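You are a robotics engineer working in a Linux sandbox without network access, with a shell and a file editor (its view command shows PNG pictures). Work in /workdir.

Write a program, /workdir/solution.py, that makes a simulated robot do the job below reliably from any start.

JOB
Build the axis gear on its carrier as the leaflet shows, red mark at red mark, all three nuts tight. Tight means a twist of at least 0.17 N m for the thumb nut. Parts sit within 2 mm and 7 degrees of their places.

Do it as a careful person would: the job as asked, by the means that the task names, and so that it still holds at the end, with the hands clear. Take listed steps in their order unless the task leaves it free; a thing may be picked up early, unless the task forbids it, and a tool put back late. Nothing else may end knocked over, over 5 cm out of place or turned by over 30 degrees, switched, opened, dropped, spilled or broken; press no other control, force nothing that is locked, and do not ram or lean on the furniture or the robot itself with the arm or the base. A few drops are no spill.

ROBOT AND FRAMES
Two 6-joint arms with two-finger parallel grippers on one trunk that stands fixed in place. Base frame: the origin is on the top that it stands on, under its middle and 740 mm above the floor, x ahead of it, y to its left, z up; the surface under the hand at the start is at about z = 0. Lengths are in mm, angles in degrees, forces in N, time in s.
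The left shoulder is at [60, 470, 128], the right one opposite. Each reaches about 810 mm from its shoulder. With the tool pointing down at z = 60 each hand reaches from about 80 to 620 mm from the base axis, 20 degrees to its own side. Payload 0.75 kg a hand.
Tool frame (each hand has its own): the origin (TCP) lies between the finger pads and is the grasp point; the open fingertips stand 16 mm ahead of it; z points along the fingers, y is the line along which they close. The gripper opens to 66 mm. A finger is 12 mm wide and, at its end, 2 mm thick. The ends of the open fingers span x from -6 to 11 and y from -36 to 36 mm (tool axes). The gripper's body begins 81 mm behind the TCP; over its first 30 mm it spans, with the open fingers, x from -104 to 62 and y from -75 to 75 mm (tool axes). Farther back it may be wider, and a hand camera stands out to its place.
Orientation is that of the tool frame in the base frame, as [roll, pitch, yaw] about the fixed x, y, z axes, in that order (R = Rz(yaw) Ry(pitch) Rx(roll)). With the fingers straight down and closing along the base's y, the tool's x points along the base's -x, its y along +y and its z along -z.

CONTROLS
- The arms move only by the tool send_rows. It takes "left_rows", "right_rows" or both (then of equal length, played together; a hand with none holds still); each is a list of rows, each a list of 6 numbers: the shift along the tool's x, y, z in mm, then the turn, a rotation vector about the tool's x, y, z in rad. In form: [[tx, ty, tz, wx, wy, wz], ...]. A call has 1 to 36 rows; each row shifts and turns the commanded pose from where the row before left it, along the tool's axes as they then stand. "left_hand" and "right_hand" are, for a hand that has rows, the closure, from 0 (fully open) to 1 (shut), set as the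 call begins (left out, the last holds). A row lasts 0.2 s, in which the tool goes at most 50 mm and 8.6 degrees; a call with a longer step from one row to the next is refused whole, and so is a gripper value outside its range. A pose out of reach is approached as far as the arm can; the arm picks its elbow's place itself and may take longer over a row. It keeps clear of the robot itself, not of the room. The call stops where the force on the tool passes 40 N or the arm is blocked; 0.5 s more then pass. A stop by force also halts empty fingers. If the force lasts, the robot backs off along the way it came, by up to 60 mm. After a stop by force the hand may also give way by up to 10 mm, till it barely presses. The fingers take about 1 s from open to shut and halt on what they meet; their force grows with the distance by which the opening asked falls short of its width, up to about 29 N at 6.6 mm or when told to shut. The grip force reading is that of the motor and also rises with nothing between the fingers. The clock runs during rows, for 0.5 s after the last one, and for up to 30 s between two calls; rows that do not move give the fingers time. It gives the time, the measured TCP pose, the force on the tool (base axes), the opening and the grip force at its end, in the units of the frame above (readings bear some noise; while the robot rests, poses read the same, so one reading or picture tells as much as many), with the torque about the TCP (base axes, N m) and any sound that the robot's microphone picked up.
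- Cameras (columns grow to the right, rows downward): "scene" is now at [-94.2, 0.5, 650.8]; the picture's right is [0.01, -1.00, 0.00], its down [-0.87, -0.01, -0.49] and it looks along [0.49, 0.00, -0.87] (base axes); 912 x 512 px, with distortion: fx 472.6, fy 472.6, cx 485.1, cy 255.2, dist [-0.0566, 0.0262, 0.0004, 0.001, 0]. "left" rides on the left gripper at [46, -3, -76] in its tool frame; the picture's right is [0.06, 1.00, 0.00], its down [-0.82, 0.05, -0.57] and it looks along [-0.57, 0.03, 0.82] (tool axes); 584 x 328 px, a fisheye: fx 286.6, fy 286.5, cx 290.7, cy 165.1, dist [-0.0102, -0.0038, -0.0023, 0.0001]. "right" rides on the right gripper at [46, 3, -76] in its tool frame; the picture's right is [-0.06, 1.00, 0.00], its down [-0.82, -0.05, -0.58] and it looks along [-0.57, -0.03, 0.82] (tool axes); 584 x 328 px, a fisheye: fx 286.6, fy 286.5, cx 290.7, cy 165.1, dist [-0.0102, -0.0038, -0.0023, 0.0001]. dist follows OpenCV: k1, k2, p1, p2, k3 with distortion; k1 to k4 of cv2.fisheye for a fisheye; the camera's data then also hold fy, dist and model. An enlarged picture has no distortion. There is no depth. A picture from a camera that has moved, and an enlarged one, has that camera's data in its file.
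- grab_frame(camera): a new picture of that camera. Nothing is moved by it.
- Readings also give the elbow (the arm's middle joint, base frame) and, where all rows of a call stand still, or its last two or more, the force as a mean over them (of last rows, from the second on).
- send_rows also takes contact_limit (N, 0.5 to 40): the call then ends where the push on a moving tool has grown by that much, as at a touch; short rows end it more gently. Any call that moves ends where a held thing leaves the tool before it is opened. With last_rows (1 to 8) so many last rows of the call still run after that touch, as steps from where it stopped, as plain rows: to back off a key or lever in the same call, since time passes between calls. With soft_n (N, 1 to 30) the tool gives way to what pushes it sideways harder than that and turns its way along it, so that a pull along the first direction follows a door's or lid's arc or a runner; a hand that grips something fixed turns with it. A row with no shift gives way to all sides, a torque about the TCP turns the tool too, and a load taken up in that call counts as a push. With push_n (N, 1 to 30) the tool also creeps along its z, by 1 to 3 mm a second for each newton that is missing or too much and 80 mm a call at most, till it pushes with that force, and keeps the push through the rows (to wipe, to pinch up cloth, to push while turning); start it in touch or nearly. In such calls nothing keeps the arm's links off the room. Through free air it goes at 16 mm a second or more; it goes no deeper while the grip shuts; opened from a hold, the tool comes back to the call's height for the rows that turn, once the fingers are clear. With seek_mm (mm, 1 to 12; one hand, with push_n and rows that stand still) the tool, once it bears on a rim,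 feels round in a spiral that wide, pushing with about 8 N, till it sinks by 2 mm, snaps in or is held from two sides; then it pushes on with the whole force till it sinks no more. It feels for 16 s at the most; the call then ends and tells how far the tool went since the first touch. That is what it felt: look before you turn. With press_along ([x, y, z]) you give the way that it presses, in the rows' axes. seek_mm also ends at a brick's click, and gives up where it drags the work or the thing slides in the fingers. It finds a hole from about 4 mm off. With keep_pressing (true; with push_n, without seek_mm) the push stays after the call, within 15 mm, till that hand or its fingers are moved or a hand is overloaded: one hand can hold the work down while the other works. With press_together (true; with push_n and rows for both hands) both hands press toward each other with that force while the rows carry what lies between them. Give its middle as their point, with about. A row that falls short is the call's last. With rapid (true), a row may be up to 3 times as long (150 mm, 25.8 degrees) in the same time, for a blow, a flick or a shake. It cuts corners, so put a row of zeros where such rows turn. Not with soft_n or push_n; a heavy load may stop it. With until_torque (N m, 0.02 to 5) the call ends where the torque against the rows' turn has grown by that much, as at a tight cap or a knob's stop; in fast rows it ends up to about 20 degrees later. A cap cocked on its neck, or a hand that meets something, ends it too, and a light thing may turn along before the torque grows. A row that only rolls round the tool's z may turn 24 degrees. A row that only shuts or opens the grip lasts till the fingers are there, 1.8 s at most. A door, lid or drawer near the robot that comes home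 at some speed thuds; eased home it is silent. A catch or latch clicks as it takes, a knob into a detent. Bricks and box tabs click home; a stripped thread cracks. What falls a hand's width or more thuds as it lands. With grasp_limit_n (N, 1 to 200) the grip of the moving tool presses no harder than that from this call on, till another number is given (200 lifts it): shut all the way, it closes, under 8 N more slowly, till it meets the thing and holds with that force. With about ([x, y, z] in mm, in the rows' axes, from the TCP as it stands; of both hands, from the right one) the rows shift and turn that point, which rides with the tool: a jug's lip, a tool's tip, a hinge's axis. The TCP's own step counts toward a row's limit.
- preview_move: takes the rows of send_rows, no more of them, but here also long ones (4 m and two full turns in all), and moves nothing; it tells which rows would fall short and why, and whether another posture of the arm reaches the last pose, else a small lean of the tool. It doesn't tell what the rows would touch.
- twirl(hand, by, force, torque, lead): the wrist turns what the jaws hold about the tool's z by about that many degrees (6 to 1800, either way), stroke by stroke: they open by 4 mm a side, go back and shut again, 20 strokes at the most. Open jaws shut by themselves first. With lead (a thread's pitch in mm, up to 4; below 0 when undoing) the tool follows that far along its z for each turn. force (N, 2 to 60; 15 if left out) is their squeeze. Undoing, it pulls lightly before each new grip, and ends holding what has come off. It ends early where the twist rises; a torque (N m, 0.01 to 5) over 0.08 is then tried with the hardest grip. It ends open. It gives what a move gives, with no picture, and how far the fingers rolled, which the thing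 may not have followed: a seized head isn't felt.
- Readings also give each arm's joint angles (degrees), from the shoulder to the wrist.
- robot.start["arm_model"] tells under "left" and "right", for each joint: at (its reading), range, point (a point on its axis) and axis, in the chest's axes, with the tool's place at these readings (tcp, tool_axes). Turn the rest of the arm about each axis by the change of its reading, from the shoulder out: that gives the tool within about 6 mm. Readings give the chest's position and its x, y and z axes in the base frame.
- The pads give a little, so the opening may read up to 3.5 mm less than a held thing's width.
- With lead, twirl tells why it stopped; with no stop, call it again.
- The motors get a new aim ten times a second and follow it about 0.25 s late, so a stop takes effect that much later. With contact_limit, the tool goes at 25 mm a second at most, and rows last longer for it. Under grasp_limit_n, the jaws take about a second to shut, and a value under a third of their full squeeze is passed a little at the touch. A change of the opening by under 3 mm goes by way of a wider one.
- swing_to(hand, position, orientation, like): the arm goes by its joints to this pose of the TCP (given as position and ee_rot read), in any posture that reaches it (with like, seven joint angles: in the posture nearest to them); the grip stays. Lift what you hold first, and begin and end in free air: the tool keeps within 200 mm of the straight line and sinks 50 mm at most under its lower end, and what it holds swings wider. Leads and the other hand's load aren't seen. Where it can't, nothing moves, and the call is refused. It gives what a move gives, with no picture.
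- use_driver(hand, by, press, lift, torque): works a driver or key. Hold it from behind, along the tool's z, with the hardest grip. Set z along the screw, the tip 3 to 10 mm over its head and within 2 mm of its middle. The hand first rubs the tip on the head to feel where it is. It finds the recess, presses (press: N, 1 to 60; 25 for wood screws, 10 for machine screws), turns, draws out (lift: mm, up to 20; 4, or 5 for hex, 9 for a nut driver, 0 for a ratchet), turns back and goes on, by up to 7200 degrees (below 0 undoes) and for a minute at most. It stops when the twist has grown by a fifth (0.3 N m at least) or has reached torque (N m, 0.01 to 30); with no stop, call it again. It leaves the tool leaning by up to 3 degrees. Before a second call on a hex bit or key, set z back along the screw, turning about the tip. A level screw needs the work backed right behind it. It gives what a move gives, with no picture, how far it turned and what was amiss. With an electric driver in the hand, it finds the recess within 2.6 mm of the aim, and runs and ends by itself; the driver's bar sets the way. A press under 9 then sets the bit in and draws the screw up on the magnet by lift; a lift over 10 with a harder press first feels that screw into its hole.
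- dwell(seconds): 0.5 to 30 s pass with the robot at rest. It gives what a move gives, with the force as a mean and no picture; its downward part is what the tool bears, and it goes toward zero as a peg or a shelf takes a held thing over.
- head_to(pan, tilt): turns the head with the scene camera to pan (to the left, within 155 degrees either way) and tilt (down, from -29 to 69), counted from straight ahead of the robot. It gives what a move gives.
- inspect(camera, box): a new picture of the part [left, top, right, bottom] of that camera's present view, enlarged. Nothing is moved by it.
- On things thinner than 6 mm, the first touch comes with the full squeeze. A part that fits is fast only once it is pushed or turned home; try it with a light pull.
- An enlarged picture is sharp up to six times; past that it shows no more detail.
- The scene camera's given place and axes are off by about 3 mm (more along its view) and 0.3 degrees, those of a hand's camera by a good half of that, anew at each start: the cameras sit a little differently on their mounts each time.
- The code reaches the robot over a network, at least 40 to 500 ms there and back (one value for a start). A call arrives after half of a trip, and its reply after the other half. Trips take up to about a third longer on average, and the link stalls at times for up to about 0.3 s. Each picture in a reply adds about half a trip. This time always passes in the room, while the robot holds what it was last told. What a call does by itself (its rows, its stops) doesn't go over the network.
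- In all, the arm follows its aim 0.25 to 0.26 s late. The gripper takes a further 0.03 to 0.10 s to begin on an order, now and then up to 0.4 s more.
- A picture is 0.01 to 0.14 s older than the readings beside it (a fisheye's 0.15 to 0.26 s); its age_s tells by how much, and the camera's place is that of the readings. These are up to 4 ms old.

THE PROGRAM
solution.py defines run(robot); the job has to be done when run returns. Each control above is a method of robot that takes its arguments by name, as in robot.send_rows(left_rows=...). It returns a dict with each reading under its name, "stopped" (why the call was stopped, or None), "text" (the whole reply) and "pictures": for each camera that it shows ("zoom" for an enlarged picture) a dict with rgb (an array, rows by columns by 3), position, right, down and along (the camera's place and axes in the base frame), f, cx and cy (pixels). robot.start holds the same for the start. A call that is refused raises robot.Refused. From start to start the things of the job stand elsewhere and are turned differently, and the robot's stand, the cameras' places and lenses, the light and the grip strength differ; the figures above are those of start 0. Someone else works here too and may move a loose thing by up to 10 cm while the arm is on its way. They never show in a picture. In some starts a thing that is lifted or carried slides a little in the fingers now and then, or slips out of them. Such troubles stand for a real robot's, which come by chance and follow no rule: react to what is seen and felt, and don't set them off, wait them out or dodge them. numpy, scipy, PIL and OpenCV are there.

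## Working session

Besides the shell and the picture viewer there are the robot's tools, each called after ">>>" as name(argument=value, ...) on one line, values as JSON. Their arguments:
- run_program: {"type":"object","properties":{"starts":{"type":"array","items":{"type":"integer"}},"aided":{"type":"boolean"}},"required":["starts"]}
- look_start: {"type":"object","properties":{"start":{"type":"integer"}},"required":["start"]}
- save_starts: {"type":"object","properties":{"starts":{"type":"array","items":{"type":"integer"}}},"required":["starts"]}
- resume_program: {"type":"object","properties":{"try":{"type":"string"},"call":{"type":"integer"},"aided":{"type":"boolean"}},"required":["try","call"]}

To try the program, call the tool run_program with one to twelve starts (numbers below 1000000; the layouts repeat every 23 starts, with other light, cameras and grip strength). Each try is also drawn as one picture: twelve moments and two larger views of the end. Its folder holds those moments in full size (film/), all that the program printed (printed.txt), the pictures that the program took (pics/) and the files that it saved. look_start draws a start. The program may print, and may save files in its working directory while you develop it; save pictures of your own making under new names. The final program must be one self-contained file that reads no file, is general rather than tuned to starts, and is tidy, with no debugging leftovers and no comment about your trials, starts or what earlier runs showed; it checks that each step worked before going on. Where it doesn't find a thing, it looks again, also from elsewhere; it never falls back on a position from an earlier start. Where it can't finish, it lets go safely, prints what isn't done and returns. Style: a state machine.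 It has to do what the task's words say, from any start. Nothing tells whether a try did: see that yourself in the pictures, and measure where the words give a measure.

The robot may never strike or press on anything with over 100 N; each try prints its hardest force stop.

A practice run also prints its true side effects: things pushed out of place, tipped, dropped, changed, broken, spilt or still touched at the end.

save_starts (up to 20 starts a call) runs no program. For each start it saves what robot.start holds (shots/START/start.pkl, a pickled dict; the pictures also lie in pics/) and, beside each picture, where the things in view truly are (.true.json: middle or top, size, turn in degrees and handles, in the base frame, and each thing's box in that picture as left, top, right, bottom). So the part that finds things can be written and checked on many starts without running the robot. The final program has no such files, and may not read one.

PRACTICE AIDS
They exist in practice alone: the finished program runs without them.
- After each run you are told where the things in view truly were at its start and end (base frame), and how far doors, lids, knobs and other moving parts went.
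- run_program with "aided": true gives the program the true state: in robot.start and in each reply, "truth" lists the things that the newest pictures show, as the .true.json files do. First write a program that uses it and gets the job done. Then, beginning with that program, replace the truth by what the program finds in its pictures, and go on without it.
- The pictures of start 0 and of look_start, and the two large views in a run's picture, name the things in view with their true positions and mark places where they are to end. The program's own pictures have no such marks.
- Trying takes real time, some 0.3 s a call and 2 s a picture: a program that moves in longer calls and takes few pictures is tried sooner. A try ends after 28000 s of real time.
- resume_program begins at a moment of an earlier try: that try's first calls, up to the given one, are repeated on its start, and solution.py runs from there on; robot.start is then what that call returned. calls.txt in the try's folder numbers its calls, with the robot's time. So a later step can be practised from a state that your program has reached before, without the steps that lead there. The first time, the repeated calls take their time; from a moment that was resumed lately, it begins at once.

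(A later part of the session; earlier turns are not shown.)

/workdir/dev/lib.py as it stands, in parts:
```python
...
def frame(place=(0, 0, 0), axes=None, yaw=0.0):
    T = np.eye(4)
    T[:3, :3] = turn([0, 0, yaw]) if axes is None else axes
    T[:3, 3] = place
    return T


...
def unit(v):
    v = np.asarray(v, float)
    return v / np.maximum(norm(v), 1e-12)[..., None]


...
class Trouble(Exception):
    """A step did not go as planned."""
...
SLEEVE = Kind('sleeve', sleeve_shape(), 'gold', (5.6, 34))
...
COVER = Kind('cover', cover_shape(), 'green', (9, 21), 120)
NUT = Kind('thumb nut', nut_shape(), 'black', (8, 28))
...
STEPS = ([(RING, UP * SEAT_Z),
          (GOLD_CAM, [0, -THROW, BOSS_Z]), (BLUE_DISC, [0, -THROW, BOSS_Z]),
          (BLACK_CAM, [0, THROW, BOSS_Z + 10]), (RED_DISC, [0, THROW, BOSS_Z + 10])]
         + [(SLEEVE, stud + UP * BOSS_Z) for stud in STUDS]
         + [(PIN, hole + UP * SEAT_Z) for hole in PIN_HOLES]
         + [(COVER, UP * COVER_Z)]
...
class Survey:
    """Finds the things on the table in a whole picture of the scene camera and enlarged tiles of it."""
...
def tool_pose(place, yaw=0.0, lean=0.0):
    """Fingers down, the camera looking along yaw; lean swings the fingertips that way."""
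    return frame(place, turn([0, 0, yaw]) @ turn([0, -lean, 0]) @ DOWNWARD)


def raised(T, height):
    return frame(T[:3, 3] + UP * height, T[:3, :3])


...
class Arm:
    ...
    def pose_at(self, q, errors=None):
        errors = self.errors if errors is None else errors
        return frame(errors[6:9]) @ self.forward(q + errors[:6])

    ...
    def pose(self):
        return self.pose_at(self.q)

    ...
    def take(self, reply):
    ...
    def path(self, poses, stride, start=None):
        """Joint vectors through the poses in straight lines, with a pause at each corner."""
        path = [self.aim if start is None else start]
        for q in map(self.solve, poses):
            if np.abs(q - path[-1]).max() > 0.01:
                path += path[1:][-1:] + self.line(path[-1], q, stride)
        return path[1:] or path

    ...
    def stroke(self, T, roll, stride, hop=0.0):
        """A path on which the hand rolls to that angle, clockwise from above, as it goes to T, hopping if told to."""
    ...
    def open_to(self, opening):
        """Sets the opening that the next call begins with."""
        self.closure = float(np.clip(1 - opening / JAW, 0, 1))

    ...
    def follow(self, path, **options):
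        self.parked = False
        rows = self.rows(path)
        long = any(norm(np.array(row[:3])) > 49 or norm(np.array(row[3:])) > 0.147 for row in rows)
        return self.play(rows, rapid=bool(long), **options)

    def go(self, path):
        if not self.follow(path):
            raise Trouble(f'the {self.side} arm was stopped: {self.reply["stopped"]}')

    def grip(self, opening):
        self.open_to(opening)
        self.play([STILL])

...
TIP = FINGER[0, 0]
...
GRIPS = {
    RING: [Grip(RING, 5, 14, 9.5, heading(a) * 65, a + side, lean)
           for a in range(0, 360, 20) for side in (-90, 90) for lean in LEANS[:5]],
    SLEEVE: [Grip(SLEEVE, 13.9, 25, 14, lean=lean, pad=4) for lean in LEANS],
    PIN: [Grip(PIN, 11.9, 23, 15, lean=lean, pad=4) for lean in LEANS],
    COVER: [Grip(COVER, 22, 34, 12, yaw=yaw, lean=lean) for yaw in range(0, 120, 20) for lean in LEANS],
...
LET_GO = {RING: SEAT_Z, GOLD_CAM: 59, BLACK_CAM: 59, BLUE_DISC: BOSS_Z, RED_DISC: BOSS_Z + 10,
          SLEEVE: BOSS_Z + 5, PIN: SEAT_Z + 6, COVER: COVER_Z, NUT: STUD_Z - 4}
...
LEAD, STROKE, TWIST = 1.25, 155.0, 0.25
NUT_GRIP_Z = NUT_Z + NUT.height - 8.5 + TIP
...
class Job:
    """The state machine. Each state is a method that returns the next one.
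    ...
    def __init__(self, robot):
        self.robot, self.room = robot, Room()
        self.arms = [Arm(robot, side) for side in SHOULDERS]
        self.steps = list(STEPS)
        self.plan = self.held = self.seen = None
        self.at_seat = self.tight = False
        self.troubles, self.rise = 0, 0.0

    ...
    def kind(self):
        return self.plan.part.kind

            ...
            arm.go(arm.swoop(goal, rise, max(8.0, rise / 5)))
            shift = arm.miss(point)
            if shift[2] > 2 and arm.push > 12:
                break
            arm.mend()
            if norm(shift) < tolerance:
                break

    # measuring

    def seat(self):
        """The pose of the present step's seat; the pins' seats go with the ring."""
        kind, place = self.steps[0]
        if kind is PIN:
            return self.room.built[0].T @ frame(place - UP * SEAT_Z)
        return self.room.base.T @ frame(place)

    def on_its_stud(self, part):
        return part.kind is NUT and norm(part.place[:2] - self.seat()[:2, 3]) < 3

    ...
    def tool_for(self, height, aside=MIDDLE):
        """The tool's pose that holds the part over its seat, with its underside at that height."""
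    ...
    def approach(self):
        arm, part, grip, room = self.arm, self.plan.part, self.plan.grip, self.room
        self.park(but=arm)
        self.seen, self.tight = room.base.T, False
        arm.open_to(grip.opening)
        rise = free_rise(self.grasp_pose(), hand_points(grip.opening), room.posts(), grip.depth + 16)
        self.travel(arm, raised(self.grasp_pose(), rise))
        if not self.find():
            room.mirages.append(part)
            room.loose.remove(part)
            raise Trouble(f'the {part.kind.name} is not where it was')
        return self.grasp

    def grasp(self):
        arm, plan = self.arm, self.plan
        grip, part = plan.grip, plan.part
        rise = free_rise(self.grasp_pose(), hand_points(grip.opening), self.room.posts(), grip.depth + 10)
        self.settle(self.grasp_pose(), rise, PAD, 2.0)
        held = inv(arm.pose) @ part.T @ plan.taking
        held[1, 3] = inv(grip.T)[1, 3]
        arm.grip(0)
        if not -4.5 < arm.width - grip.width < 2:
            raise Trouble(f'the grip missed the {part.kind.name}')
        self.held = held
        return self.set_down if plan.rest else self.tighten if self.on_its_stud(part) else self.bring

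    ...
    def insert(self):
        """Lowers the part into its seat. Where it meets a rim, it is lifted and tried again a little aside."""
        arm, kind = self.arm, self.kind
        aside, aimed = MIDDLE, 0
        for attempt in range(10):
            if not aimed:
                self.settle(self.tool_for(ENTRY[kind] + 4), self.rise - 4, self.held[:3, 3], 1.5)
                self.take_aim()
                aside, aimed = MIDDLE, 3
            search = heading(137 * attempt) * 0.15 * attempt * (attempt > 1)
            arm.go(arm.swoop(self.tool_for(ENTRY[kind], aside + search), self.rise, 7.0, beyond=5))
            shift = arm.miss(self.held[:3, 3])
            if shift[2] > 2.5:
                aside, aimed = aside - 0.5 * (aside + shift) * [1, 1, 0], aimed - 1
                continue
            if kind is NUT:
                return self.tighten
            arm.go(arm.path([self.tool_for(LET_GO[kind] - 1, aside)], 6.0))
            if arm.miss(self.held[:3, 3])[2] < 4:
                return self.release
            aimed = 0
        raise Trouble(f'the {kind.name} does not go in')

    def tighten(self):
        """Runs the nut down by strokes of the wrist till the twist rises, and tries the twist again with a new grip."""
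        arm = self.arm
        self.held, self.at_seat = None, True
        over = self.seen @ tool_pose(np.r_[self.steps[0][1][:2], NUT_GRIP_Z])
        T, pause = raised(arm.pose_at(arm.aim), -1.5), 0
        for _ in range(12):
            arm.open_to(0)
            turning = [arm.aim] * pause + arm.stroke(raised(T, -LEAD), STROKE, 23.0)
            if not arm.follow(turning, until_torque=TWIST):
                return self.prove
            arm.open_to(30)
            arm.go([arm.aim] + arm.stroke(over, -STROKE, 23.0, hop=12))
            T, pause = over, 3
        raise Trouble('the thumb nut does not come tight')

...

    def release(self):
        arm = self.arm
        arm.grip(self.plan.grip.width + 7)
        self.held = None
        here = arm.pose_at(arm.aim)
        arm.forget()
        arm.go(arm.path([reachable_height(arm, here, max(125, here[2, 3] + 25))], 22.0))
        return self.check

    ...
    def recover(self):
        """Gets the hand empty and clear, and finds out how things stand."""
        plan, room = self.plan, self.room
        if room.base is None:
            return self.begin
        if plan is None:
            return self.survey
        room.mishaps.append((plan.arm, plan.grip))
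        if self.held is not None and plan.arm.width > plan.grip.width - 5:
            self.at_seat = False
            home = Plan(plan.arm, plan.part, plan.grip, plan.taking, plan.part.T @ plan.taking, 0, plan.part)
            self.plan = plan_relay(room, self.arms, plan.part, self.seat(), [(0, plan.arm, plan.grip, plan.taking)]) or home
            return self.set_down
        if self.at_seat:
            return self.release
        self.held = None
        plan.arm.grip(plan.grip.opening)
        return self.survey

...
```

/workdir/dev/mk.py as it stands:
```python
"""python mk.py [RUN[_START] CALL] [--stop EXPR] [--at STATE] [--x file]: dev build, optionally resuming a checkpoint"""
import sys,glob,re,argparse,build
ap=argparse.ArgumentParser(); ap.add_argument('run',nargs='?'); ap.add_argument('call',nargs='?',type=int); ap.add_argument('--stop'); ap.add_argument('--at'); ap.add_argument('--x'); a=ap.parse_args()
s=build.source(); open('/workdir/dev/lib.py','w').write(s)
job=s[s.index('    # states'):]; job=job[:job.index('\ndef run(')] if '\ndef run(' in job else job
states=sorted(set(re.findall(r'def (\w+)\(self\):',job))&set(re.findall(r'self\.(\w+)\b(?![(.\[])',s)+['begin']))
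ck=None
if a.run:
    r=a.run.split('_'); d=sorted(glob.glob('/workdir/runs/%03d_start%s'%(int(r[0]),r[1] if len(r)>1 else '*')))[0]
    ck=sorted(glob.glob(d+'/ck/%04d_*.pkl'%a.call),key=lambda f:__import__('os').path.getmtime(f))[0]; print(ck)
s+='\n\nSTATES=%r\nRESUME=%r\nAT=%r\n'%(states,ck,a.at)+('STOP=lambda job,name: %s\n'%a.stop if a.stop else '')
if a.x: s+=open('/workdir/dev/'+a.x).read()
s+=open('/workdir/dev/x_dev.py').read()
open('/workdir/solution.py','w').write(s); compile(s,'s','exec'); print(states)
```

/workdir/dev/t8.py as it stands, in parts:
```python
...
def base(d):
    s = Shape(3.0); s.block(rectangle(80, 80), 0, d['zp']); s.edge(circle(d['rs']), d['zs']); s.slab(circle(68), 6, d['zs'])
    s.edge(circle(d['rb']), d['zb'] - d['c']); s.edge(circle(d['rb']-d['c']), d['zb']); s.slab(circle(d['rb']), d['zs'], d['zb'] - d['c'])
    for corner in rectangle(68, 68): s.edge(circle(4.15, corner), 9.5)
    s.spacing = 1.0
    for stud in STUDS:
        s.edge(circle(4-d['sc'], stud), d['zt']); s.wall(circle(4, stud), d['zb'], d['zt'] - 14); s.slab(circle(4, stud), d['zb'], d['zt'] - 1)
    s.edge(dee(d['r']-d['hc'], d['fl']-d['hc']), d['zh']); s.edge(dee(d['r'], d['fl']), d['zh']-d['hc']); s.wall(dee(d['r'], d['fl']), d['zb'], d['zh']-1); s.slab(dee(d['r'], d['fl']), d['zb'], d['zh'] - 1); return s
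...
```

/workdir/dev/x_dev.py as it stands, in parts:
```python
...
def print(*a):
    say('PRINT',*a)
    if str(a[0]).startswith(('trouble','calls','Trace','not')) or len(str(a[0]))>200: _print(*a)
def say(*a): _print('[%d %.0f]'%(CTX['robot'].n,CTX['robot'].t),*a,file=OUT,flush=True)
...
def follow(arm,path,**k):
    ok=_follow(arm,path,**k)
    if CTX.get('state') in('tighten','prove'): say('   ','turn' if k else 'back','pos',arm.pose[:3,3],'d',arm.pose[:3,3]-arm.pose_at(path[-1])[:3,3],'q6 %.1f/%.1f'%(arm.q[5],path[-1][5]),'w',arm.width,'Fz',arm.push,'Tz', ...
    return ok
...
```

```bash
cd /workdir/dev; cat > /tmp/e.py <<'E'
p='/workdir/src/h_job.py'; s=open(p).read()
a=s.index("    def tighten(self):"); b=s.index("    def release(self):")
s=s[:a]+'''    def screw(self):
        """Runs the nut down by strokes of the wrist till the twist rises."""
        self.held, self.at_seat = None, True
        while not self.wind(STROKE, 23.0):
            self.take_new_grip()
        return self.tighten

    def tighten(self):
        """Turns on slowly with a new grip. The nut is tight if the twist rises again."""
        self.take_new_grip()
        self.tight = self.wind(45 - STROKE, 3.0)
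        return self.release if self.tight else self.screw

'''+s[b:]
s=s.replace("self.tighten if self.on_its_stud(part) else self.bring","self.screw if self.on_its_stud(part) else self.bring")
s=s.replace("""            if kind is NUT:
                return self.tighten
""","""            if kind is NUT:
                arm.go(arm.path([self.tool_for(LET_GO[NUT] - 2, aside)], 6.0))
                return self.screw
""")
s=s.replace('''    # measuring

''','''    def wind(self, roll, stride):
        """Turns the nut in the hand up to that roll of the wrist, following the thread. Tells whether the twist rose."""
        arm = self.arm
        self.strokes += 1
        if self.strokes > 14:
            raise Trouble('the thumb nut does not come tight')
        T = raised(arm.pose_at(arm.aim), -LEAD * (roll - arm.sign * arm.aim[5]) / 360)
        shutting = [arm.aim] * 3 * (arm.closure < 1)
        arm.open_to(0)
        arm.follow(shutting + arm.stroke(T, roll, stride), until_torque=TWIST)
        if arm.width < self.plan.grip.width - 4:
            raise Trouble('the thumb nut is not between the fingers')
        return 'torque' in (arm.reply['stopped'] or '')

    def take_new_grip(self):
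        """Opens the hand and rolls it back, rising clear of the cover meanwhile."""
        arm, over = self.arm, self.seen @ tool_pose(np.r_[self.steps[0][1][:2], NUT_GRIP_Z])
        arm.open_to(30)
        arm.go([arm.aim] + arm.stroke(over, -STROKE, 23.0, hop=12))

    # measuring

''')
s=s.replace("self.troubles, self.rise = 0, 0.0","self.troubles, self.strokes, self.rise = 0, 0, 0.0")
s=s.replace("self.seen, self.tight = room.base.T, False","self.seen, self.tight, self.strokes = room.base.T, False, 0")
s=s.replace("plan.arm.width > plan.grip.width - 5","plan.arm.width > plan.grip.width / 2")
open(p,'w').write(s)
p='/workdir/dev/x_dev.py'; s=open(p).read()
s=s.replace("in('tighten','prove')","in('tighten','screw')")
open(p,'w').write(s)
E
python /tmp/e.py; grep -n "NUT_GRIP_Z" ../src/h_job.py; grep -h "TEXT" ../runs/015_start0/trace.txt | head; python - <<'E'
import sys; sys.path.insert(0,'/workdir/dev')
from lib import *
print(GRIPS[NUT][0].T, NUT_GRIP_Z, TIP)
E
```

```text
6:NUT_GRIP_Z = NUT_Z + NUT.height - 8.5 + TIP
109:        arm, over = self.arm, self.seen @ tool_pose(np.r_[self.steps[0][1][:2], NUT_GRIP_Z])
[100 154]   TEXT send_rows None | right joints allow a turn about the tool's z of: [20.0, -330.0]
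[102 162]   TEXT send_rows None | right joints allow a turn about the tool's z of: [20.0, -330.0]
[104 171]   TEXT send_rows None | right joints allow a turn about the tool's z of: [20.0, -330.0]
[106 179]   TEXT send_rows None | right joints allow a turn about the tool's z of: [20.0, -330.0]
[108 188]   TEXT send_rows None | right joints allow a turn about the tool's z of: [20.0, -330.0]
[109 192]   TEXT send_rows stopped in row 16 (right hand): the arm was blocked (hand on something outside); the commanded pose is now the measured one | right joints allow a turn about the tool's z of: [260.0, -80.0] / stops so far: 1 / stopped in row 16 (right hand): the arm was blocked (hand on something outside); the commanded pose is now the measured one
[[-1.   0.   0.   0. ]
 [ 0.   1.   0.   0. ]
 [ 0.   0.  -1.  33.5]
 [ 0.   0.   0.   1. ]] 106.3 15.5
```

```bash
cd /workdir/dev; cat > x_exp2.py <<'E'
import os
START=int(os.getcwd().split('start')[-1])
def rep(arm,tag): say('   ',tag,'pos',arm.pose[:3,3],'q6 %.1f/%.1f'%(arm.q[5],arm.aim[5]),'w',arm.width,'F',np.array(arm.reply[arm.side+'_contact_force']),'Tq',np.array(arm.reply[arm.side+'_torque']))
def PATCH0(job):
    job.steps=[s for s in STEPS if s[0] in (SLEEVE,COVER,NUT)]
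    sv=Survey.find_parts; Survey.find_parts=lambda s,w:sv(s,[k for k,_ in STEPS if k not in (SLEEVE,COVER,NUT)]+w)
    rel=Job.release
    def release(self):
        if len(self.steps)==1 and self.tight:
            arm=self.arm; arm.take(self.robot.dwell(seconds=0.5)); rep(arm,'dwell')
            for j in range(10):
                arm.follow(arm.stroke(arm.pose_at(arm.aim),arm.sign*arm.aim[5]+(1.5 if j<6 else 20),3.0)); rep(arm,'more')
        return rel(self)
    release.__name__='release'; Job.release=release
    if START in (2,5):
        old=Job.bring; done=set()
        def bring(self):
            if self.kind in ((SLEEVE,) if START==2 else (NUT,)) and self.kind not in done:
                done.add(self.kind); arm=self.arm; T=raised(arm.pose_at(arm.aim),70)
                arm.go(arm.path([T],20.0)); arm.open_to(40); d=unit((self.room.base.place-T[:3,3])*[1,1,0])
                arm.follow(arm.path([frame(d*40)@T],20.0)); arm.grip(0); say('dropped',self.kind.name); raise Trouble('injected drop')
            return old(self)
        bring.__name__='bring'; Job.bring=bring
E
python mk.py --x x_exp2.py
```

```text
['approach', 'begin', 'bring', 'calibrate', 'check', 'choose', 'finish', 'grasp', 'insert', 'let_go', 'recover', 'release', 'screw', 'set_down', 'survey', 'tighten']
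```

>>> run_program(starts=[0,4,2,5])

```text
start 0: the program ran to its end; ended at 361 s after 216 calls; force stops 0; side effects: none; picture: runs/016_start0/film.png
truly, at the start (base frame, mm): pin ring middle [350.0, 157.0, 13.0], turned -92.0 degrees; gold cam middle [409.0, -5.0, 5.0], turned -87.0 degrees; blue disc middle [122.0, 256.0, 5.0], turned -166.0 degrees; black cam middle [471.0, 213.0, 5.0], turned 81.0 degrees; red disc middle [452.0, 343.0, 5.0], turned 131.0 degrees; ring pin middle [191.0, -48.0, 24.0], turned -143.0 degrees; ring pin middle [92.0, -285.0, 24.0], turned -79.0 degrees; ring pin middle [416.0, -45.0, 24.0], turned 2.0 degrees; ring pin middle [412.0, -426.0, 24.0], turned 140.0 degrees; ring pin middle [436.0, 48.0, 24.0], turned -29.0 degrees; ring pin middle [243.0, 87.0, 24.0], turned -102.0 degrees; ring pin middle [184.0, -89.0, 24.0], turned -43.0 degrees; roller sleeve middle [378.0, -181.0, 17.0], turned -111.0 degrees; roller sleeve middle [114.0, 67.0, 17.0], turned -53.0 degrees; roller sleeve middle [159.0, -362.0, 17.0], turned 165.0 degrees; carrier cover middle [451.0, -180.0, 11.0], turned -66.0 degrees
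truly, at the end (base frame, mm): pin ring middle [350.0, 157.0, 13.0], turned -92.0 degrees; gold cam middle [409.0, -5.0, 5.0], turned -87.0 degrees; blue disc middle [122.0, 256.0, 5.0], turned -166.0 degrees; black cam middle [471.0, 213.0, 5.0], turned 81.0 degrees; red disc middle [452.0, 343.0, 5.0], turned 131.0 degrees; ring pin middle [191.0, -48.0, 24.0], turned -143.0 degrees; ring pin middle [92.0, -285.0, 24.0], turned -79.0 degrees; ring pin middle [416.0, -45.0, 24.0], turned 2.0 degrees; ring pin middle [412.0, -426.0, 24.0], turned 140.0 degrees; ring pin middle [436.0, 48.0, 24.0], turned -29.0 degrees; ring pin middle [243.0, 87.0, 24.0], turned -102.0 degrees; ring pin middle [184.0, -89.0, 24.0], turned -43.0 degrees; roller sleeve middle [333.0, -30.0, 49.0], turned -109.0 degrees; roller sleeve middle [291.0, -6.0, 49.0], turned -69.0 degrees; roller sleeve middle [291.0, -54.0, 49.0], turned 179.0 degrees; carrier cover middle [312.0, -30.0, 77.0], turned -90.0 degrees
trouble: the thumb nut is not between the fingers
trouble: the thumb nut sits badly
trouble: the thumb nut is not between the fingers
trouble: the thumb nut sits badly
trouble: the thumb nut is not between the fingers
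trouble: the thumb nut sits badly
trouble: the thumb nut is not between the fingers
trouble: the thumb nut sits badly
trouble: the thumb nut is not between the fingers
trouble: the thumb nut sits badly
calls 216 real 987 s left 3

start 4: the program ran to its end; ended at 431 s after 239 calls; force stops 0; side effects: none; picture: runs/016_start4/film.png
truly, at the start (base frame, mm): pin ring middle [89.0, 275.0, 13.0], turned 96.0 degrees; gold cam middle [97.0, -50.0, 5.0], turned 161.0 degrees; blue disc middle [229.0, 420.0, 5.0], turned -5.0 degrees; black cam middle [278.0, 212.0, 5.0], turned -122.0 degrees; red disc middle [377.0, 435.0, 5.0], turned 138.0 degrees; ring pin middle [214.0, 268.0, 24.0], turned -36.0 degrees; ring pin middle [376.0, -282.0, 24.0], turned -123.0 degrees; ring pin middle [442.0, 25.0, 24.0], turned -90.0 degrees; ring pin middle [196.0, 191.0, 24.0], turned 145.0 degrees; ring pin middle [102.0, -206.0, 24.0], turned 118.0 degrees; ring pin middle [86.0, 67.0, 24.0], turned 42.0 degrees; ring pin middle [328.0, -91.0, 24.0], turned -28.0 degrees; roller sleeve middle [383.0, 133.0, 17.0], turned 78.0 degrees; roller sleeve middle [88.0, 130.0, 17.0], turned 125.0 degrees; roller sleeve middle [306.0, -323.0, 17.0], turned 116.0 degrees; carrier cover middle [411.0, -186.0, 11.0], turned -56.0 degrees
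truly, at the end (base frame, mm): pin ring middle [89.0, 275.0, 13.0], turned 96.0 degrees; gold cam middle [97.0, -50.0, 5.0], turned 161.0 degrees; blue disc middle [229.0, 420.0, 5.0], turned -5.0 degrees; black cam middle [278.0, 212.0, 5.0], turned -122.0 degrees; red disc middle [377.0, 435.0, 5.0], turned 138.0 degrees; ring pin middle [214.0, 268.0, 24.0], turned -36.0 degrees; ring pin middle [376.0, -282.0, 24.0], turned -123.0 degrees; ring pin middle [442.0, 25.0, 24.0], turned -90.0 degrees; ring pin middle [196.0, 191.0, 24.0], turned 145.0 degrees; ring pin middle [102.0, -206.0, 24.0], turned 118.0 degrees; ring pin middle [86.0, 67.0, 24.0], turned 42.0 degrees; ring pin middle [328.0, -91.0, 24.0], turned -28.0 degrees; roller sleeve middle [283.0, 70.0, 49.0], turned 78.0 degrees; roller sleeve middle [241.0, 94.0, 49.0], turned 140.0 degrees; roller sleeve middle [241.0, 46.0, 49.0], turned 163.0 degrees; carrier cover middle [262.0, 71.0, 77.0], turned -90.0 degrees
trouble: the thumb nut is not where it was
trouble: the thumb nut is not between the fingers
trouble: the thumb nut sits badly
trouble: the thumb nut is not between the fingers
trouble: the thumb nut sits badly
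trouble: the thumb nut is not between the fingers
trouble: the thumb nut sits badly
trouble: the thumb nut is not between the fingers
trouble: the thumb nut sits badly
trouble: the thumb nut is not between the fingers
trouble: the thumb nut sits badly
calls 239 real 1197 s left 3

start 2: the program ran to its end; ended at 475 s after 257 calls; force stops 0; side effects: none; picture: runs/016_start2/film.png
truly, at the start (base frame, mm): pin ring middle [87.0, 228.0, 13.0], turned 170.0 degrees; gold cam middle [110.0, 51.0, 5.0], turned 14.0 degrees; blue disc middle [305.0, 315.0, 5.0], turned -2.0 degrees; black cam middle [433.0, 73.0, 5.0], turned 160.0 degrees; red disc middle [493.0, 378.0, 5.0], turned 168.0 degrees; ring pin middle [375.0, 154.0, 24.0], turned 82.0 degrees; ring pin middle [100.0, -166.0, 24.0], turned 174.0 degrees; ring pin middle [192.0, -314.0, 24.0], turned -56.0 degrees; ring pin middle [343.0, 165.0, 24.0], turned -100.0 degrees; ring pin middle [327.0, -178.0, 24.0], turned -2.0 degrees; ring pin middle [329.0, -230.0, 24.0], turned 108.0 degrees; ring pin middle [70.0, 3.0, 24.0], turned -176.0 degrees; roller sleeve middle [397.0, -3.0, 17.0], turned 141.0 degrees; roller sleeve middle [339.0, -64.0, 17.0], turned 71.0 degrees; roller sleeve middle [365.0, -256.0, 17.0], turned 157.0 degrees; carrier cover middle [409.0, -103.0, 11.0], turned 12.0 degrees
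truly, at the end (base frame, mm): pin ring middle [87.0, 228.0, 13.0], turned 170.0 degrees; gold cam middle [110.0, 51.0, 5.0], turned 14.0 degrees; blue disc middle [305.0, 315.0, 5.0], turned -2.0 degrees; black cam middle [433.0, 73.0, 5.0], turned 160.0 degrees; red disc middle [493.0, 378.0, 5.0], turned 168.0 degrees; ring pin middle [375.0, 154.0, 24.0], turned 82.0 degrees; ring pin middle [100.0, -166.0, 24.0], turned 174.0 degrees; ring pin middle [192.0, -314.0, 24.0], turned -56.0 degrees; ring pin middle [343.0, 165.0, 24.0], turned -100.0 degrees; ring pin middle [327.0, -178.0, 24.0], turned -2.0 degrees; ring pin middle [329.0, -230.0, 24.0], turned 108.0 degrees; ring pin middle [70.0, 3.0, 24.0], turned -176.0 degrees; roller sleeve middle [241.0, 94.0, 49.0], turned 114.0 degrees; roller sleeve middle [283.0, 70.0, 49.0], turned -63.0 degrees; roller sleeve middle [241.0, 46.0, 49.0], turned -156.0 degrees; carrier cover middle [251.0, 77.0, 77.0], turned 30.0 degrees
trouble: injected drop
trouble: the thumb nut is not between the fingers
trouble: the thumb nut sits badly
trouble: the thumb nut is not between the fingers
trouble: the thumb nut sits badly
trouble: the thumb nut is not between the fingers
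trouble: the thumb nut sits badly
trouble: the thumb nut is not between the fingers
trouble: the thumb nut sits badly
trouble: the thumb nut is not between the fingers
trouble: the thumb nut sits badly
calls 257 real 1274 s left 3

start 5: the program ran to its end; ended at 646 s after 356 calls; force stops 0; side effects: none; picture: runs/016_start5/film.png
truly, at the start (base frame, mm): pin ring middle [205.0, 231.0, 13.0], turned 103.0 degrees; gold cam middle [189.0, 102.0, 5.0], turned -79.0 degrees; blue disc middle [355.0, 193.0, 5.0], turned -86.0 degrees; black cam middle [103.0, 349.0, 5.0], turned -21.0 degrees; red disc middle [458.0, 350.0, 5.0], turned 10.0 degrees; ring pin middle [454.0, 44.0, 24.0], turned 148.0 degrees; ring pin middle [396.0, -214.0, 24.0], turned -36.0 degrees; ring pin middle [435.0, -73.0, 24.0], turned 147.0 degrees; ring pin middle [444.0, -354.0, 24.0], turned -37.0 degrees; ring pin middle [147.0, -148.0, 24.0], turned 174.0 degrees; ring pin middle [122.0, 36.0, 24.0], turned 48.0 degrees; ring pin middle [144.0, -219.0, 24.0], turned -111.0 degrees; roller sleeve middle [399.0, -354.0, 17.0], turned 61.0 degrees; roller sleeve middle [441.0, -179.0, 17.0], turned -93.0 degrees; roller sleeve middle [153.0, -33.0, 17.0], turned 31.0 degrees; carrier cover middle [552.0, -285.0, 11.0], turned -97.0 degrees
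truly, at the end (base frame, mm): pin ring middle [205.0, 231.0, 13.0], turned 103.0 degrees; gold cam middle [189.0, 102.0, 5.0], turned -79.0 degrees; blue disc middle [355.0, 193.0, 5.0], turned -86.0 degrees; black cam middle [103.0, 349.0, 5.0], turned -21.0 degrees; red disc middle [458.0, 350.0, 5.0], turned 10.0 degrees; ring pin middle [454.0, 44.0, 24.0], turned 148.0 degrees; ring pin middle [396.0, -214.0, 24.0], turned -36.0 degrees; ring pin middle [435.0, -73.0, 24.0], turned 147.0 degrees; ring pin middle [444.0, -354.0, 24.0], turned -37.0 degrees; ring pin middle [147.0, -148.0, 24.0], turned 174.0 degrees; ring pin middle [122.0, 36.0, 24.0], turned 48.0 degrees; ring pin middle [144.0, -219.0, 24.0], turned -111.0 degrees; roller sleeve middle [291.0, -4.0, 49.0], turned 105.0 degrees; roller sleeve middle [291.0, 44.0, 49.0], turned -33.0 degrees; roller sleeve middle [333.0, 20.0, 49.0], turned 76.0 degrees; carrier cover middle [312.0, 20.0, 77.0], turned -91.0 degrees
trouble: injected drop
trouble: the thumb nut is not between the fingers
trouble: the thumb nut sits badly
trouble: the thumb nut is not between the fingers
trouble: the thumb nut sits badly
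trouble: the thumb nut is not between the fingers
trouble: the thumb nut sits badly
trouble: the thumb nut is not between the fingers
trouble: the thumb nut sits badly
trouble: the thumb nut is not between the fingers
trouble: the thumb nut sits badly
trouble: the thumb nut is not between the fingers
trouble: the thumb nut sits badly
trouble: the thumb nut is not between the fingers
trouble: the thumb nut sits badly
calls 356 real 1779 s left 2
```

```bash
cd /workdir/runs; grep -n "== screw" 016_start0/trace.txt | head -2; awk '/== screw/{f=1} f' 016_start0/trace.txt | head -70 | cut -c1-260
```

```text
233:[140 213] == screw thumb nut
272:[168 292] == screw thumb nut
[140 213] == screw thumb nut
[141 216]     turn pos [330.1  -23.22 111.18] d [0.92 4.59 2.95] q6 154.5/155.0 w 20.5 Fz 1.7 Tz 0.1
[142 219]     back pos [330.28 -26.83 106.73] d [-0.33 -0.47  0.36] q6 -154.8/-155.0 w 29.7 Fz 2.6 Tz -0.08
[143 224]     turn pos [330.25 -26.94 105.93] d [-0.35 -0.58  0.64] q6 154.2/155.0 w 21.0 Fz 3.9 Tz 0.1
[144 228]     back pos [331.24 -25.64 107.1 ] d [0.64 0.73 0.73] q6 -154.9/-155.0 w 30.0 Fz 2.1 Tz -0.08
[145 232]     turn pos [330.45 -25.42 105.79] d [-0.15  0.95  0.5 ] q6 154.2/155.0 w 20.8 Fz 7.6 Tz 0.08
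[146 236]     back pos [330.85 -26.94 105.54] d [ 0.25 -0.58 -0.83] q6 -154.8/-155.0 w 30.0 Fz 1.8 Tz -0.11
[147 240]     turn pos [330.34 -26.04 104.41] d [-0.26  0.33 -0.88] q6 154.2/155.0 w 20.8 Fz 2.4 Tz 0.1
[148 244]     back pos [330.56 -26.64 105.54] d [-0.05 -0.27 -0.83] q6 -155.0/-155.0 w 29.6 Fz 2.2 Tz -0.09
[149 248]     turn pos [330.54 -26.34 103.54] d [-0.07  0.02 -1.75] q6 154.2/155.0 w 20.3 Fz 4.1 Tz 0.02
[150 252]     back pos [331.15 -26.13 107.43] d [0.55 0.23 1.06] q6 -155.0/-155.0 w 30.3 Fz 2.2 Tz -0.07
[151 256]     turn pos [330.54 -25.23 105.99] d [-0.06  1.13  0.7 ] q6 154.0/155.0 w 20.4 Fz 8.1 Tz 0.09
[152 260]     back pos [331.55 -26.35 106.03] d [ 0.94  0.02 -0.34] q6 -154.7/-155.0 w 29.5 Fz 1.6 Tz -0.08
[153 264]     turn pos [330.65 -26.23 104.83] d [ 0.04  0.14 -0.46] q6 153.8/155.0 w 20.2 Fz 2.5 Tz 0.13
[154 268]     back pos [331.34 -25.84 106.13] d [ 0.73  0.52 -0.24] q6 -154.9/-155.0 w 29.8 Fz 2.0 Tz -0.1
[155 272]   TEXT send_rows stopped in row 14 (right hand): the torque grew by the amount asked; the commanded pose is now the measured one | right joints allow a turn about the tool's z of: [110.0, -230.0] / stopped in row 14 (right hand): the torque grew by t
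[155 272]     turn pos [326.61 -25.39 104.68] d [-3.99  0.97 -0.61] q6 61.7/155.0 w 20.4 Fz 3.9 Tz -0.26
[155 272] == tighten thumb nut
[156 275]     back pos [334.73 -24.96 113.77] d [4.13 1.41 7.4 ] q6 -155.9/-155.0 w 30.2 Fz 1.9 Tz -0.05
[157 278]   TEXT send_rows stopped in row 8 (right hand): the held thing left the tool; the commanded pose is now the measured one | right joints allow a turn about the tool's z of: [320.0, -30.0] / stopped in row 8 (right hand): the held thing left the tool; 
[157 278]     turn pos [337.49 -25.74 115.76] d [6.89 0.62 9.55] q6 -144.2/-110.0 w 0.0 Fz 3.8 Tz -0.07
[157 278] PRINT trouble: the thumb nut is not between the fingers
[157 278] == recover thumb nut
[157 278] == release thumb nut
[158 279]   grip 28.8 -> 29.0 0.1
[159 280] == check thumb nut
[161 281]   look 42
[161 281]     fit base share 0.53 n 723 [-0.07  0.81 -0.48 -0.03 -0.23 -0.1 ]
[161 281]     best thumb nut share 0.64 n 170 [-0.15 -0.07  0.33 -0.14 -0.05 -0.  ] rivals 0.34@4
[161 281]   SEAT thumb nut [-0.15 -0.07  0.33 -0.14 -0.05 -0.  ]
[161 281] PRINT trouble: the thumb nut sits badly
[161 281] == choose thumb nut
[161 281] == approach thumb nut right lean 0 cost 5.8  thumb nut [330.19 -26.16  71.63]
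[166 288]   look 43
[166 288]     best thumb nut share 0.56 n 170 [-0.73  0.01 -0.59  0.02  0.04  0.  ] rivals 0.44@4
[166 288]     fit base share 0.75 n 147 [-0.54 -0.75  0.18 -0.07  0.09  0.44]
[166 288] == grasp thumb nut
[167 290]   miss [ 0.26 -0.16 -0.83] dq [-0.05  0.14 -0.07  0.04  0.07 -0.08] F [2.1 3.2 2.1]
[168 292]   grip 0 -> 20.8 29.4
[168 292] == screw thumb nut
[169 293]   TEXT send_rows stopped in row 3 (right hand): the torque grew by the amount asked; the commanded pose is now the measured one | right joints allow a turn about the tool's z of: [80.0, -260.0] / stopped in row 3 (right hand): the torque grew by the 
[169 293]     turn pos [324.24 -21.59 102.68] d [-5.58  5.19 -1.47] q6 92.3/155.0 w 18.7 Fz 5.3 Tz -0.26
[169 293] == tighten thumb nut
[170 296]     back pos [331.   -25.2  113.74] d [1.16 1.2  7.31] q6 -155.6/-155.0 w 29.8 Fz 0.8 Tz -0.05
[171 302]   TEXT send_rows stopped in row 15 (right hand): the held thing left the tool; the commanded pose is now the measured one | right joints allow a turn about the tool's z of: [300.0, -50.0] / stopped in row 15 (right hand): the held thing left the tool
[171 302]     turn pos [334.74 -26.47 115.9 ] d [ 4.9  -0.08  9.63] q6 -125.6/-110.0 w 0.0 Fz 0.6 Tz -0.11
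[171 302] PRINT trouble: the thumb nut is not between the fingers
[171 302] == recover thumb nut
[171 302] == release thumb nut
[172 303]   grip 28.8 -> 29.0 0.1
[173 304] == check thumb nut
[175 305]   look 44
[175 305]     fit base share 0.52 n 756 [ 0.5   0.79 -0.26 -0.09 -0.12 -0.35]
[175 305]     best thumb nut share 0.68 n 170 [-0.19 -0.04 -0.16 -0.16 -0.14 -0.  ] rivals 
[175 305]   SEAT thumb nut [-0.19 -0.04 -0.16 -0.16 -0.14 -0.  ]
[175 305] PRINT trouble: the thumb nut sits badly
[175 305] == choose thumb nut
[175 305] == approach thumb nut right lean 0 cost 9.8  thumb nut [330.15 -26.18  71.14]
[180 312]   look 45
[180 312]     best thumb nut share 0.54 n 169 [-0.66  0.1   0.04  0.03  0.04 -0.  ] rivals 0.45@4
[180 312]     fit base share 0.75 n 146 [-0.63 -0.71  0.24 -0.11  0.11  0.39]
[180 312] == grasp thumb nut
[181 314]   miss [ 0.99 -0.44  1.89] dq [-0.09 -0.02 -0.34 -0.07  0.36 -0.29] F [1.3 1.6 3.4]
[182 317]   miss [ 1.32 -0.2   1.49] dq [-0.19  0.13 -0.51  0.13  0.45 -0.1 ] F [0.9 0.9 2.2]
[183 320]   miss [-1.27  0.37  0.52] dq [ 0.06  0.06 -0.2   0.2   0.32  0.17] F [1.4 1.3 2.9]
[184 321]   grip 0 -> 20.3 28.8
[184 321] == screw thumb nut
[185 322]   TEXT send_rows stopped in row 3 (right hand): the torque grew by the amount asked; the commanded pose is now the measured one | right joints allow a turn about the tool's z of: [80.0, -260.0] / stopped in row 3 (right hand): the torque grew by the 
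[185 322]     turn pos [320.39 -19.8  102.62] d [-9.35  6.91 -1.68] q6 91.5/155.0 w 16.0 Fz 4.9 Tz 0.09
[185 322] PRINT trouble: the thumb nut is not between the fingers
```

```bash
cd /workdir/runs; awk '/dropped/{f=1} f' 016_start5/trace.txt | grep -v "  fit\|  look" | head -120 | cut -c1-220
```

```text
[142 216] dropped thumb nut
[142 216] PRINT trouble: injected drop
[142 216] == recover thumb nut
[143 217]   grip 33 -> 32.9 0.1
[143 217] == survey thumb nut
[158 220]   FOUND blue disc 353 190 0 s0.95 | red disc 456 347 0 s0.92 | gold cam 186 100 0 s0.88 | black cam 101 346 0 s0.85 | thumb nut 438 -300 0 s0.80 | thumb nut 126 -315 0 s0.77 | pin 141 -222 0 s0.75 | pin 144 -15
[158 220] == calibrate thumb nut
[158 220] == choose thumb nut
[158 220] == approach thumb nut right lean -41 cost 55.4 relay [120.   155.29   0.  ] inverted thumb nut [192.86 -10.9    0.  ]
[161 252]     best inverted thumb nut share 0.54 n 229 [ 0.91  0.35 -1.08 -0.1  -0.09  0.  ] rivals 
[161 252] == grasp thumb nut
[162 255]   miss [-1.07  0.07  0.66] dq [ 0.13 -0.44  0.6   0.07 -0.47 -0.  ] F [0.1 0.4 2.2]
[163 256]   grip 0 -> 12.9 30.4
[163 256] == set_down thumb nut
[166 261]     best inverted thumb nut share 0.48 n 126 [ -9.32  -0.17 -10.69   0.12  10.47  -0.04] rivals 0.43@14 0.40@5 0.40@10
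[168 265]   grip 30 -> 29.9 0.1
[169 267] == choose thumb nut
[169 267] == approach thumb nut right lean 0 cost 12.5 relay [138.75 -19.41   0.  ] thumb nut [ 438.4  -299.71    0.  ]
[172 273]     best thumb nut share 0.62 n 164 [-0.34 -0.48 -0.87  0.01  0.04 -0.  ] rivals 
[172 273] == grasp thumb nut
[173 275]   miss [ 2.03 -0.02  0.78] dq [-0.09  0.34 -0.73 -0.06  0.58  0.1 ] F [ 1.5 -0.3  2.2]
[174 278]   miss [1.1  0.36 0.59] dq [ 0.03  0.02 -0.17 -0.1  -0.04  0.  ] F [ 1.5 -0.1  2.1]
[175 279]   grip 0 -> 20.6 30.1
[175 279] == set_down thumb nut
[178 285]     best thumb nut share 0.76 n 113 [ 1.01  0.56  0.11  0.41  0.09 -0.  ] rivals 0.26@14
[180 288]   grip 33 -> 32.6 0.0
[181 290] == choose thumb nut
[181 290] == approach thumb nut left lean 0 cost 5.8  thumb nut [138.75 -19.41   0.  ]
[185 298]     best thumb nut share 0.68 n 169 [-0.38 -1.71  0.31 -0.01  0.    0.  ] rivals 
[185 298] == grasp thumb nut
[186 300]   miss [0.28 0.09 0.42] dq [-0.01 -0.3   0.44 -0.06 -0.51  0.08] F [ 0.5 -1.4  2.3]
[187 301]   grip 0 -> 20.4 29.9
[187 301] == bring thumb nut
[190 306]     best thumb nut share 0.53 n 117 [ 1.61  0.59 -0.42 -0.41  1.52 -0.  ] rivals 0.23@13
[190 306] == insert thumb nut
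[191 308]   miss [ 0.2   0.56 -0.97] dq [-0.02  0.29 -0.32 -0.07  0.39 -0.17] F [0.8 0.  2. ]
[193 310]     best thumb nut share 0.48 n 117 [ 0.15  0.44 -0.69 -0.06  0.06 -0.  ] rivals 0.31@13 0.47@3
[194 313]   miss [-0.47  0.35  0.44] dq [ 0.03  0.01 -0.11 -0.01  0.25  0.11] F [ 2.2 -0.8  6.6]
[195 314] == screw thumb nut
[196 316]     turn pos [331.06  16.87 111.14] d [ 2.09 -2.54  1.46] q6 -154.4/-155.0 w 20.4 Fz 2.9 Tz 0.07
[197 319]     back pos [329.98  17.47 106.54] d [-1.58 -0.15  0.01] q6 154.5/155.0 w 29.4 Fz 2.4 Tz -0.04
[198 324]     turn pos [329.99  17.55 105.22] d [-1.57 -0.06 -0.22] q6 -154.8/-155.0 w 20.5 Fz 4.9 Tz 0.07
[199 327]     back pos [330.99  17.17 107.22] d [-0.57 -0.45  0.69] q6 154.4/155.0 w 30.6 Fz 2.2 Tz -0.01
[200 332]     turn pos [330.49  17.07 103.83] d [-1.07 -0.54 -1.61] q6 -154.5/-155.0 w 20.4 Fz 2.9 Tz 0.07
[201 335]     back pos [330.9   17.06 105.02] d [-0.67 -0.55 -1.51] q6 154.6/155.0 w 29.4 Fz 1.1 Tz -0.03
[202 340]     turn pos [330.4   17.16 102.12] d [-1.16 -0.46 -3.33] q6 -154.6/-155.0 w 20.3 Fz 6.7 Tz 0.08
[203 343]     back pos [331.    19.07 100.91] d [-0.57  1.45 -5.61] q6 154.6/155.0 w 29.6 Fz 1.5 Tz -0.04
[204 348]     turn pos [329.07  18.17 100.09] d [-2.5   0.55 -5.36] q6 -154.3/-155.0 w 20.8 Fz -0.6 Tz 0.07
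[205 352]     back pos [331.11  18.36 101.53] d [-0.46  0.75 -5.  ] q6 154.7/155.0 w 29.7 Fz 1.9 Tz -0.05
[206 356]     turn pos [329.4   17.95  99.9 ] d [-2.17  0.34 -5.54] q6 -154.5/-155.0 w 20.5 Fz 3.2 Tz 0.05
[207 360]     back pos [331.4   18.06 102.91] d [-0.16  0.44 -3.62] q6 154.9/155.0 w 29.8 Fz 1.3 Tz -0.04
[208 364]     turn pos [330.09  17.38 100.62] d [-1.47 -0.24 -4.83] q6 -154.3/-155.0 w 20.8 Fz 6.6 Tz 0.11
[209 368]     back pos [331.29  18.78 101.43] d [-0.27  1.17 -5.09] q6 154.7/155.0 w 29.6 Fz 1.9 Tz -0.02
[210 372]   TEXT send_rows stopped in row 14 (left hand): the torque grew by the amount asked; the commanded pose is now the measured one | left joints allow a turn about the tool's z of: [100.0, -240.0] / stopped in row
[210 372]     turn pos [337.33  23.8  100.39] d [ 5.76  6.18 -5.06] q6 -74.3/-155.0 w 17.6 Fz 5.0 Tz -0.23
[210 372] PRINT trouble: the thumb nut is not between the fingers
[210 372] == recover thumb nut
[210 372] == release thumb nut
[211 373]   grip 28.8 -> 28.3 0.0
[212 374] == check thumb nut
[214 375]     best thumb nut share 0.64 n 173 [-0.66  0.26 -0.11 -0.09 -0.71 -0.  ] rivals 0.60@1 0.57@1
[214 375]   SEAT thumb nut [-0.66  0.26 -0.11 -0.09 -0.71 -0.  ]
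[214 375] PRINT trouble: the thumb nut sits badly
[214 375] == choose thumb nut
[214 375] == approach thumb nut left lean 0 cost 10.0  thumb nut [330.92  17.74  71.19]
[219 381]     best thumb nut share 0.56 n 168 [ 0.25 -0.06  0.24 -0.04  0.04  0.  ] rivals 0.42@3
[219 381] == grasp thumb nut
[220 384]   miss [-0.15 -0.49  0.39] dq [ 0.04  0.37 -0.73  0.02  0.66  0.08] F [ 0.7 -0.6  2.9]
[221 385]   grip 0 -> 20.6 29.8
[221 385] == screw thumb nut
[222 389]   TEXT send_rows stopped in row 9 (left hand): the held thing left the tool; the commanded pose is now the measured one | left joints allow a turn about the tool's z of: [20.0, -320.0] / stopped in row 9 (left 
[222 389]     turn pos [345.78   8.92 102.28] d [14.78 -8.58 -1.94] q6 -152.5/-155.0 w 0.4 Fz 1.7 Tz -0.06
[222 389] PRINT trouble: the thumb nut is not between the fingers
[222 389] == recover thumb nut
[222 389] == release thumb nut
[223 390]   grip 28.8 -> 29.1 0.0
[224 391] == check thumb nut
[226 392]     best thumb nut share 0.59 n 175 [-0.32  0.45  0.45 -0.22 -0.5  -0.  ] rivals 0.53@1
[226 392]   SEAT thumb nut [-0.32  0.45  0.45 -0.22 -0.5  -0.  ]
[226 392] PRINT trouble: the thumb nut sits badly
[226 392] == choose thumb nut
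[226 392] == approach thumb nut left lean 0 cost 14.0  thumb nut [331.26  17.54  71.75]
[231 399]     best thumb nut share 0.57 n 168 [ 0.03 -0.21 -0.46 -0.04  0.04 -0.  ] rivals 0.42@3
[231 399] == grasp thumb nut
[232 402]   miss [-0.69 -0.14 -3.46] dq [ 0.11  0.01  0.64 -0.1  -0.65 -0.01] F [ 1.2 -1.6  2.9]
[233 404]   miss [0.51 0.11 1.85] dq [-0.09 -0.1  -0.18  0.1   0.16 -0.13] F [1.2 0.  2.3]
[234 405]   grip 0 -> 20.8 29.8
[234 405] == screw thumb nut
[235 409]     turn pos [334.22  14.55 104.1 ] d [ 3.13 -2.86  0.02] q6 -154.5/-155.0 w 19.8 Fz 0.7 Tz 0.15
[236 413]     back pos [331.59  15.83 104.45] d [-0.09 -0.09 -1.46] q6 154.9/155.0 w 29.9 Fz 2.4 Tz -0.08
[237 415]   TEXT send_rows stopped in row 6 (left hand): the torque grew by the amount asked; the commanded pose is now the measured one | left joints allow a turn about the tool's z of: [290.0, -60.0] / stopped in row 6
[237 415]     turn pos [326.05  11.52 102.9 ] d [-5.63 -4.4  -1.94] q6 115.0/-155.0 w 18.8 Fz 4.4 Tz -0.09
[237 415] == tighten thumb nut
[238 416]     back pos [333.3   15.75 110.62] d [ 1.62 -0.17  4.71] q6 155.0/155.0 w 29.8 Fz 0.6 Tz -0.04
[239 420]   TEXT send_rows stopped in row 10 (left hand): the torque grew by the amount asked; the commanded pose is now the measured one | left joints allow a turn about the tool's z of: [310.0, -30.0] / stopped in row 
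[239 420]     turn pos [329.88  15.22 110.04] d [-1.8  -0.7   4.28] q6 140.0/110.0 w 20.5 Fz 5.4 Tz -0.09
[239 420] == release thumb nut
[240 421]   grip 28.8 -> 28.8 0.1
[241 422] == check thumb nut
[243 424]     best thumb nut share 0.62 n 168 [-0.37  0.61  0.26 -0.34 -0.06  0.  ] rivals 0.58@1
[243 424]   SEAT thumb nut [-0.37  0.61  0.26 -0.34 -0.06  0.  ]
[243 424] == choose thumb nut
[243 424] == approach thumb nut right lean 0 cost 8.2 relay [138.75 -19.41   0.  ] thumb nut [ 126.09 -315.14    0.  ]
[249 434]     best thumb nut share 0.66 n 168 [-0.67  1.05 -0.68 -0.03  0.02 -0.  ] rivals 
[249 434] == grasp thumb nut
[250 436]   miss [3.47 0.24 2.07] dq [-0.95  0.07 -0.56 -0.07  0.58 -0.85] F [0.2 0.4 2.2]
[251 439]   miss [0.48 0.   0.9 ] dq [-0.11 -0.04 -0.2  -0.04  0.34 -0.09] F [0.1 0.4 2.9]
[252 440]   grip 0 -> 20.5 29.8
[252 440] == set_down thumb nut
[255 445]     best thumb nut share 0.74 n 114 [ 0.52  0.57 -0.63  0.02  0.02 -0.  ] rivals 0.23@13 0.55@2
[257 449]   grip 33 -> 33.7 0.1
[258 450] == choose thumb nut
[258 450] == approach thumb nut left lean 0 cost 1.5  thumb nut [138.75 -19.41   0.  ]
[262 458]     best thumb nut share 0.66 n 170 [ 0.11 -1.    0.33 -0.02  0.01 -0.  ] rivals 
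[262 458] == grasp thumb nut
[263 461]   miss [0.7  0.52 1.8 ] dq [-0.06 -0.37  0.28 -0.08 -0.14 -0.15] F [ 0.4 -0.2  1.5]
[264 462]   grip 0 -> 20.6 30.3
[264 462] == bring thumb nut
[267 466]     best thumb nut share 0.60 n 116 [ 0.96  0.57  0.46 -0.33  0.12  0.  ] rivals 0.29@9 0.33@9 0.28@9
[267 466] == insert thumb nut
```

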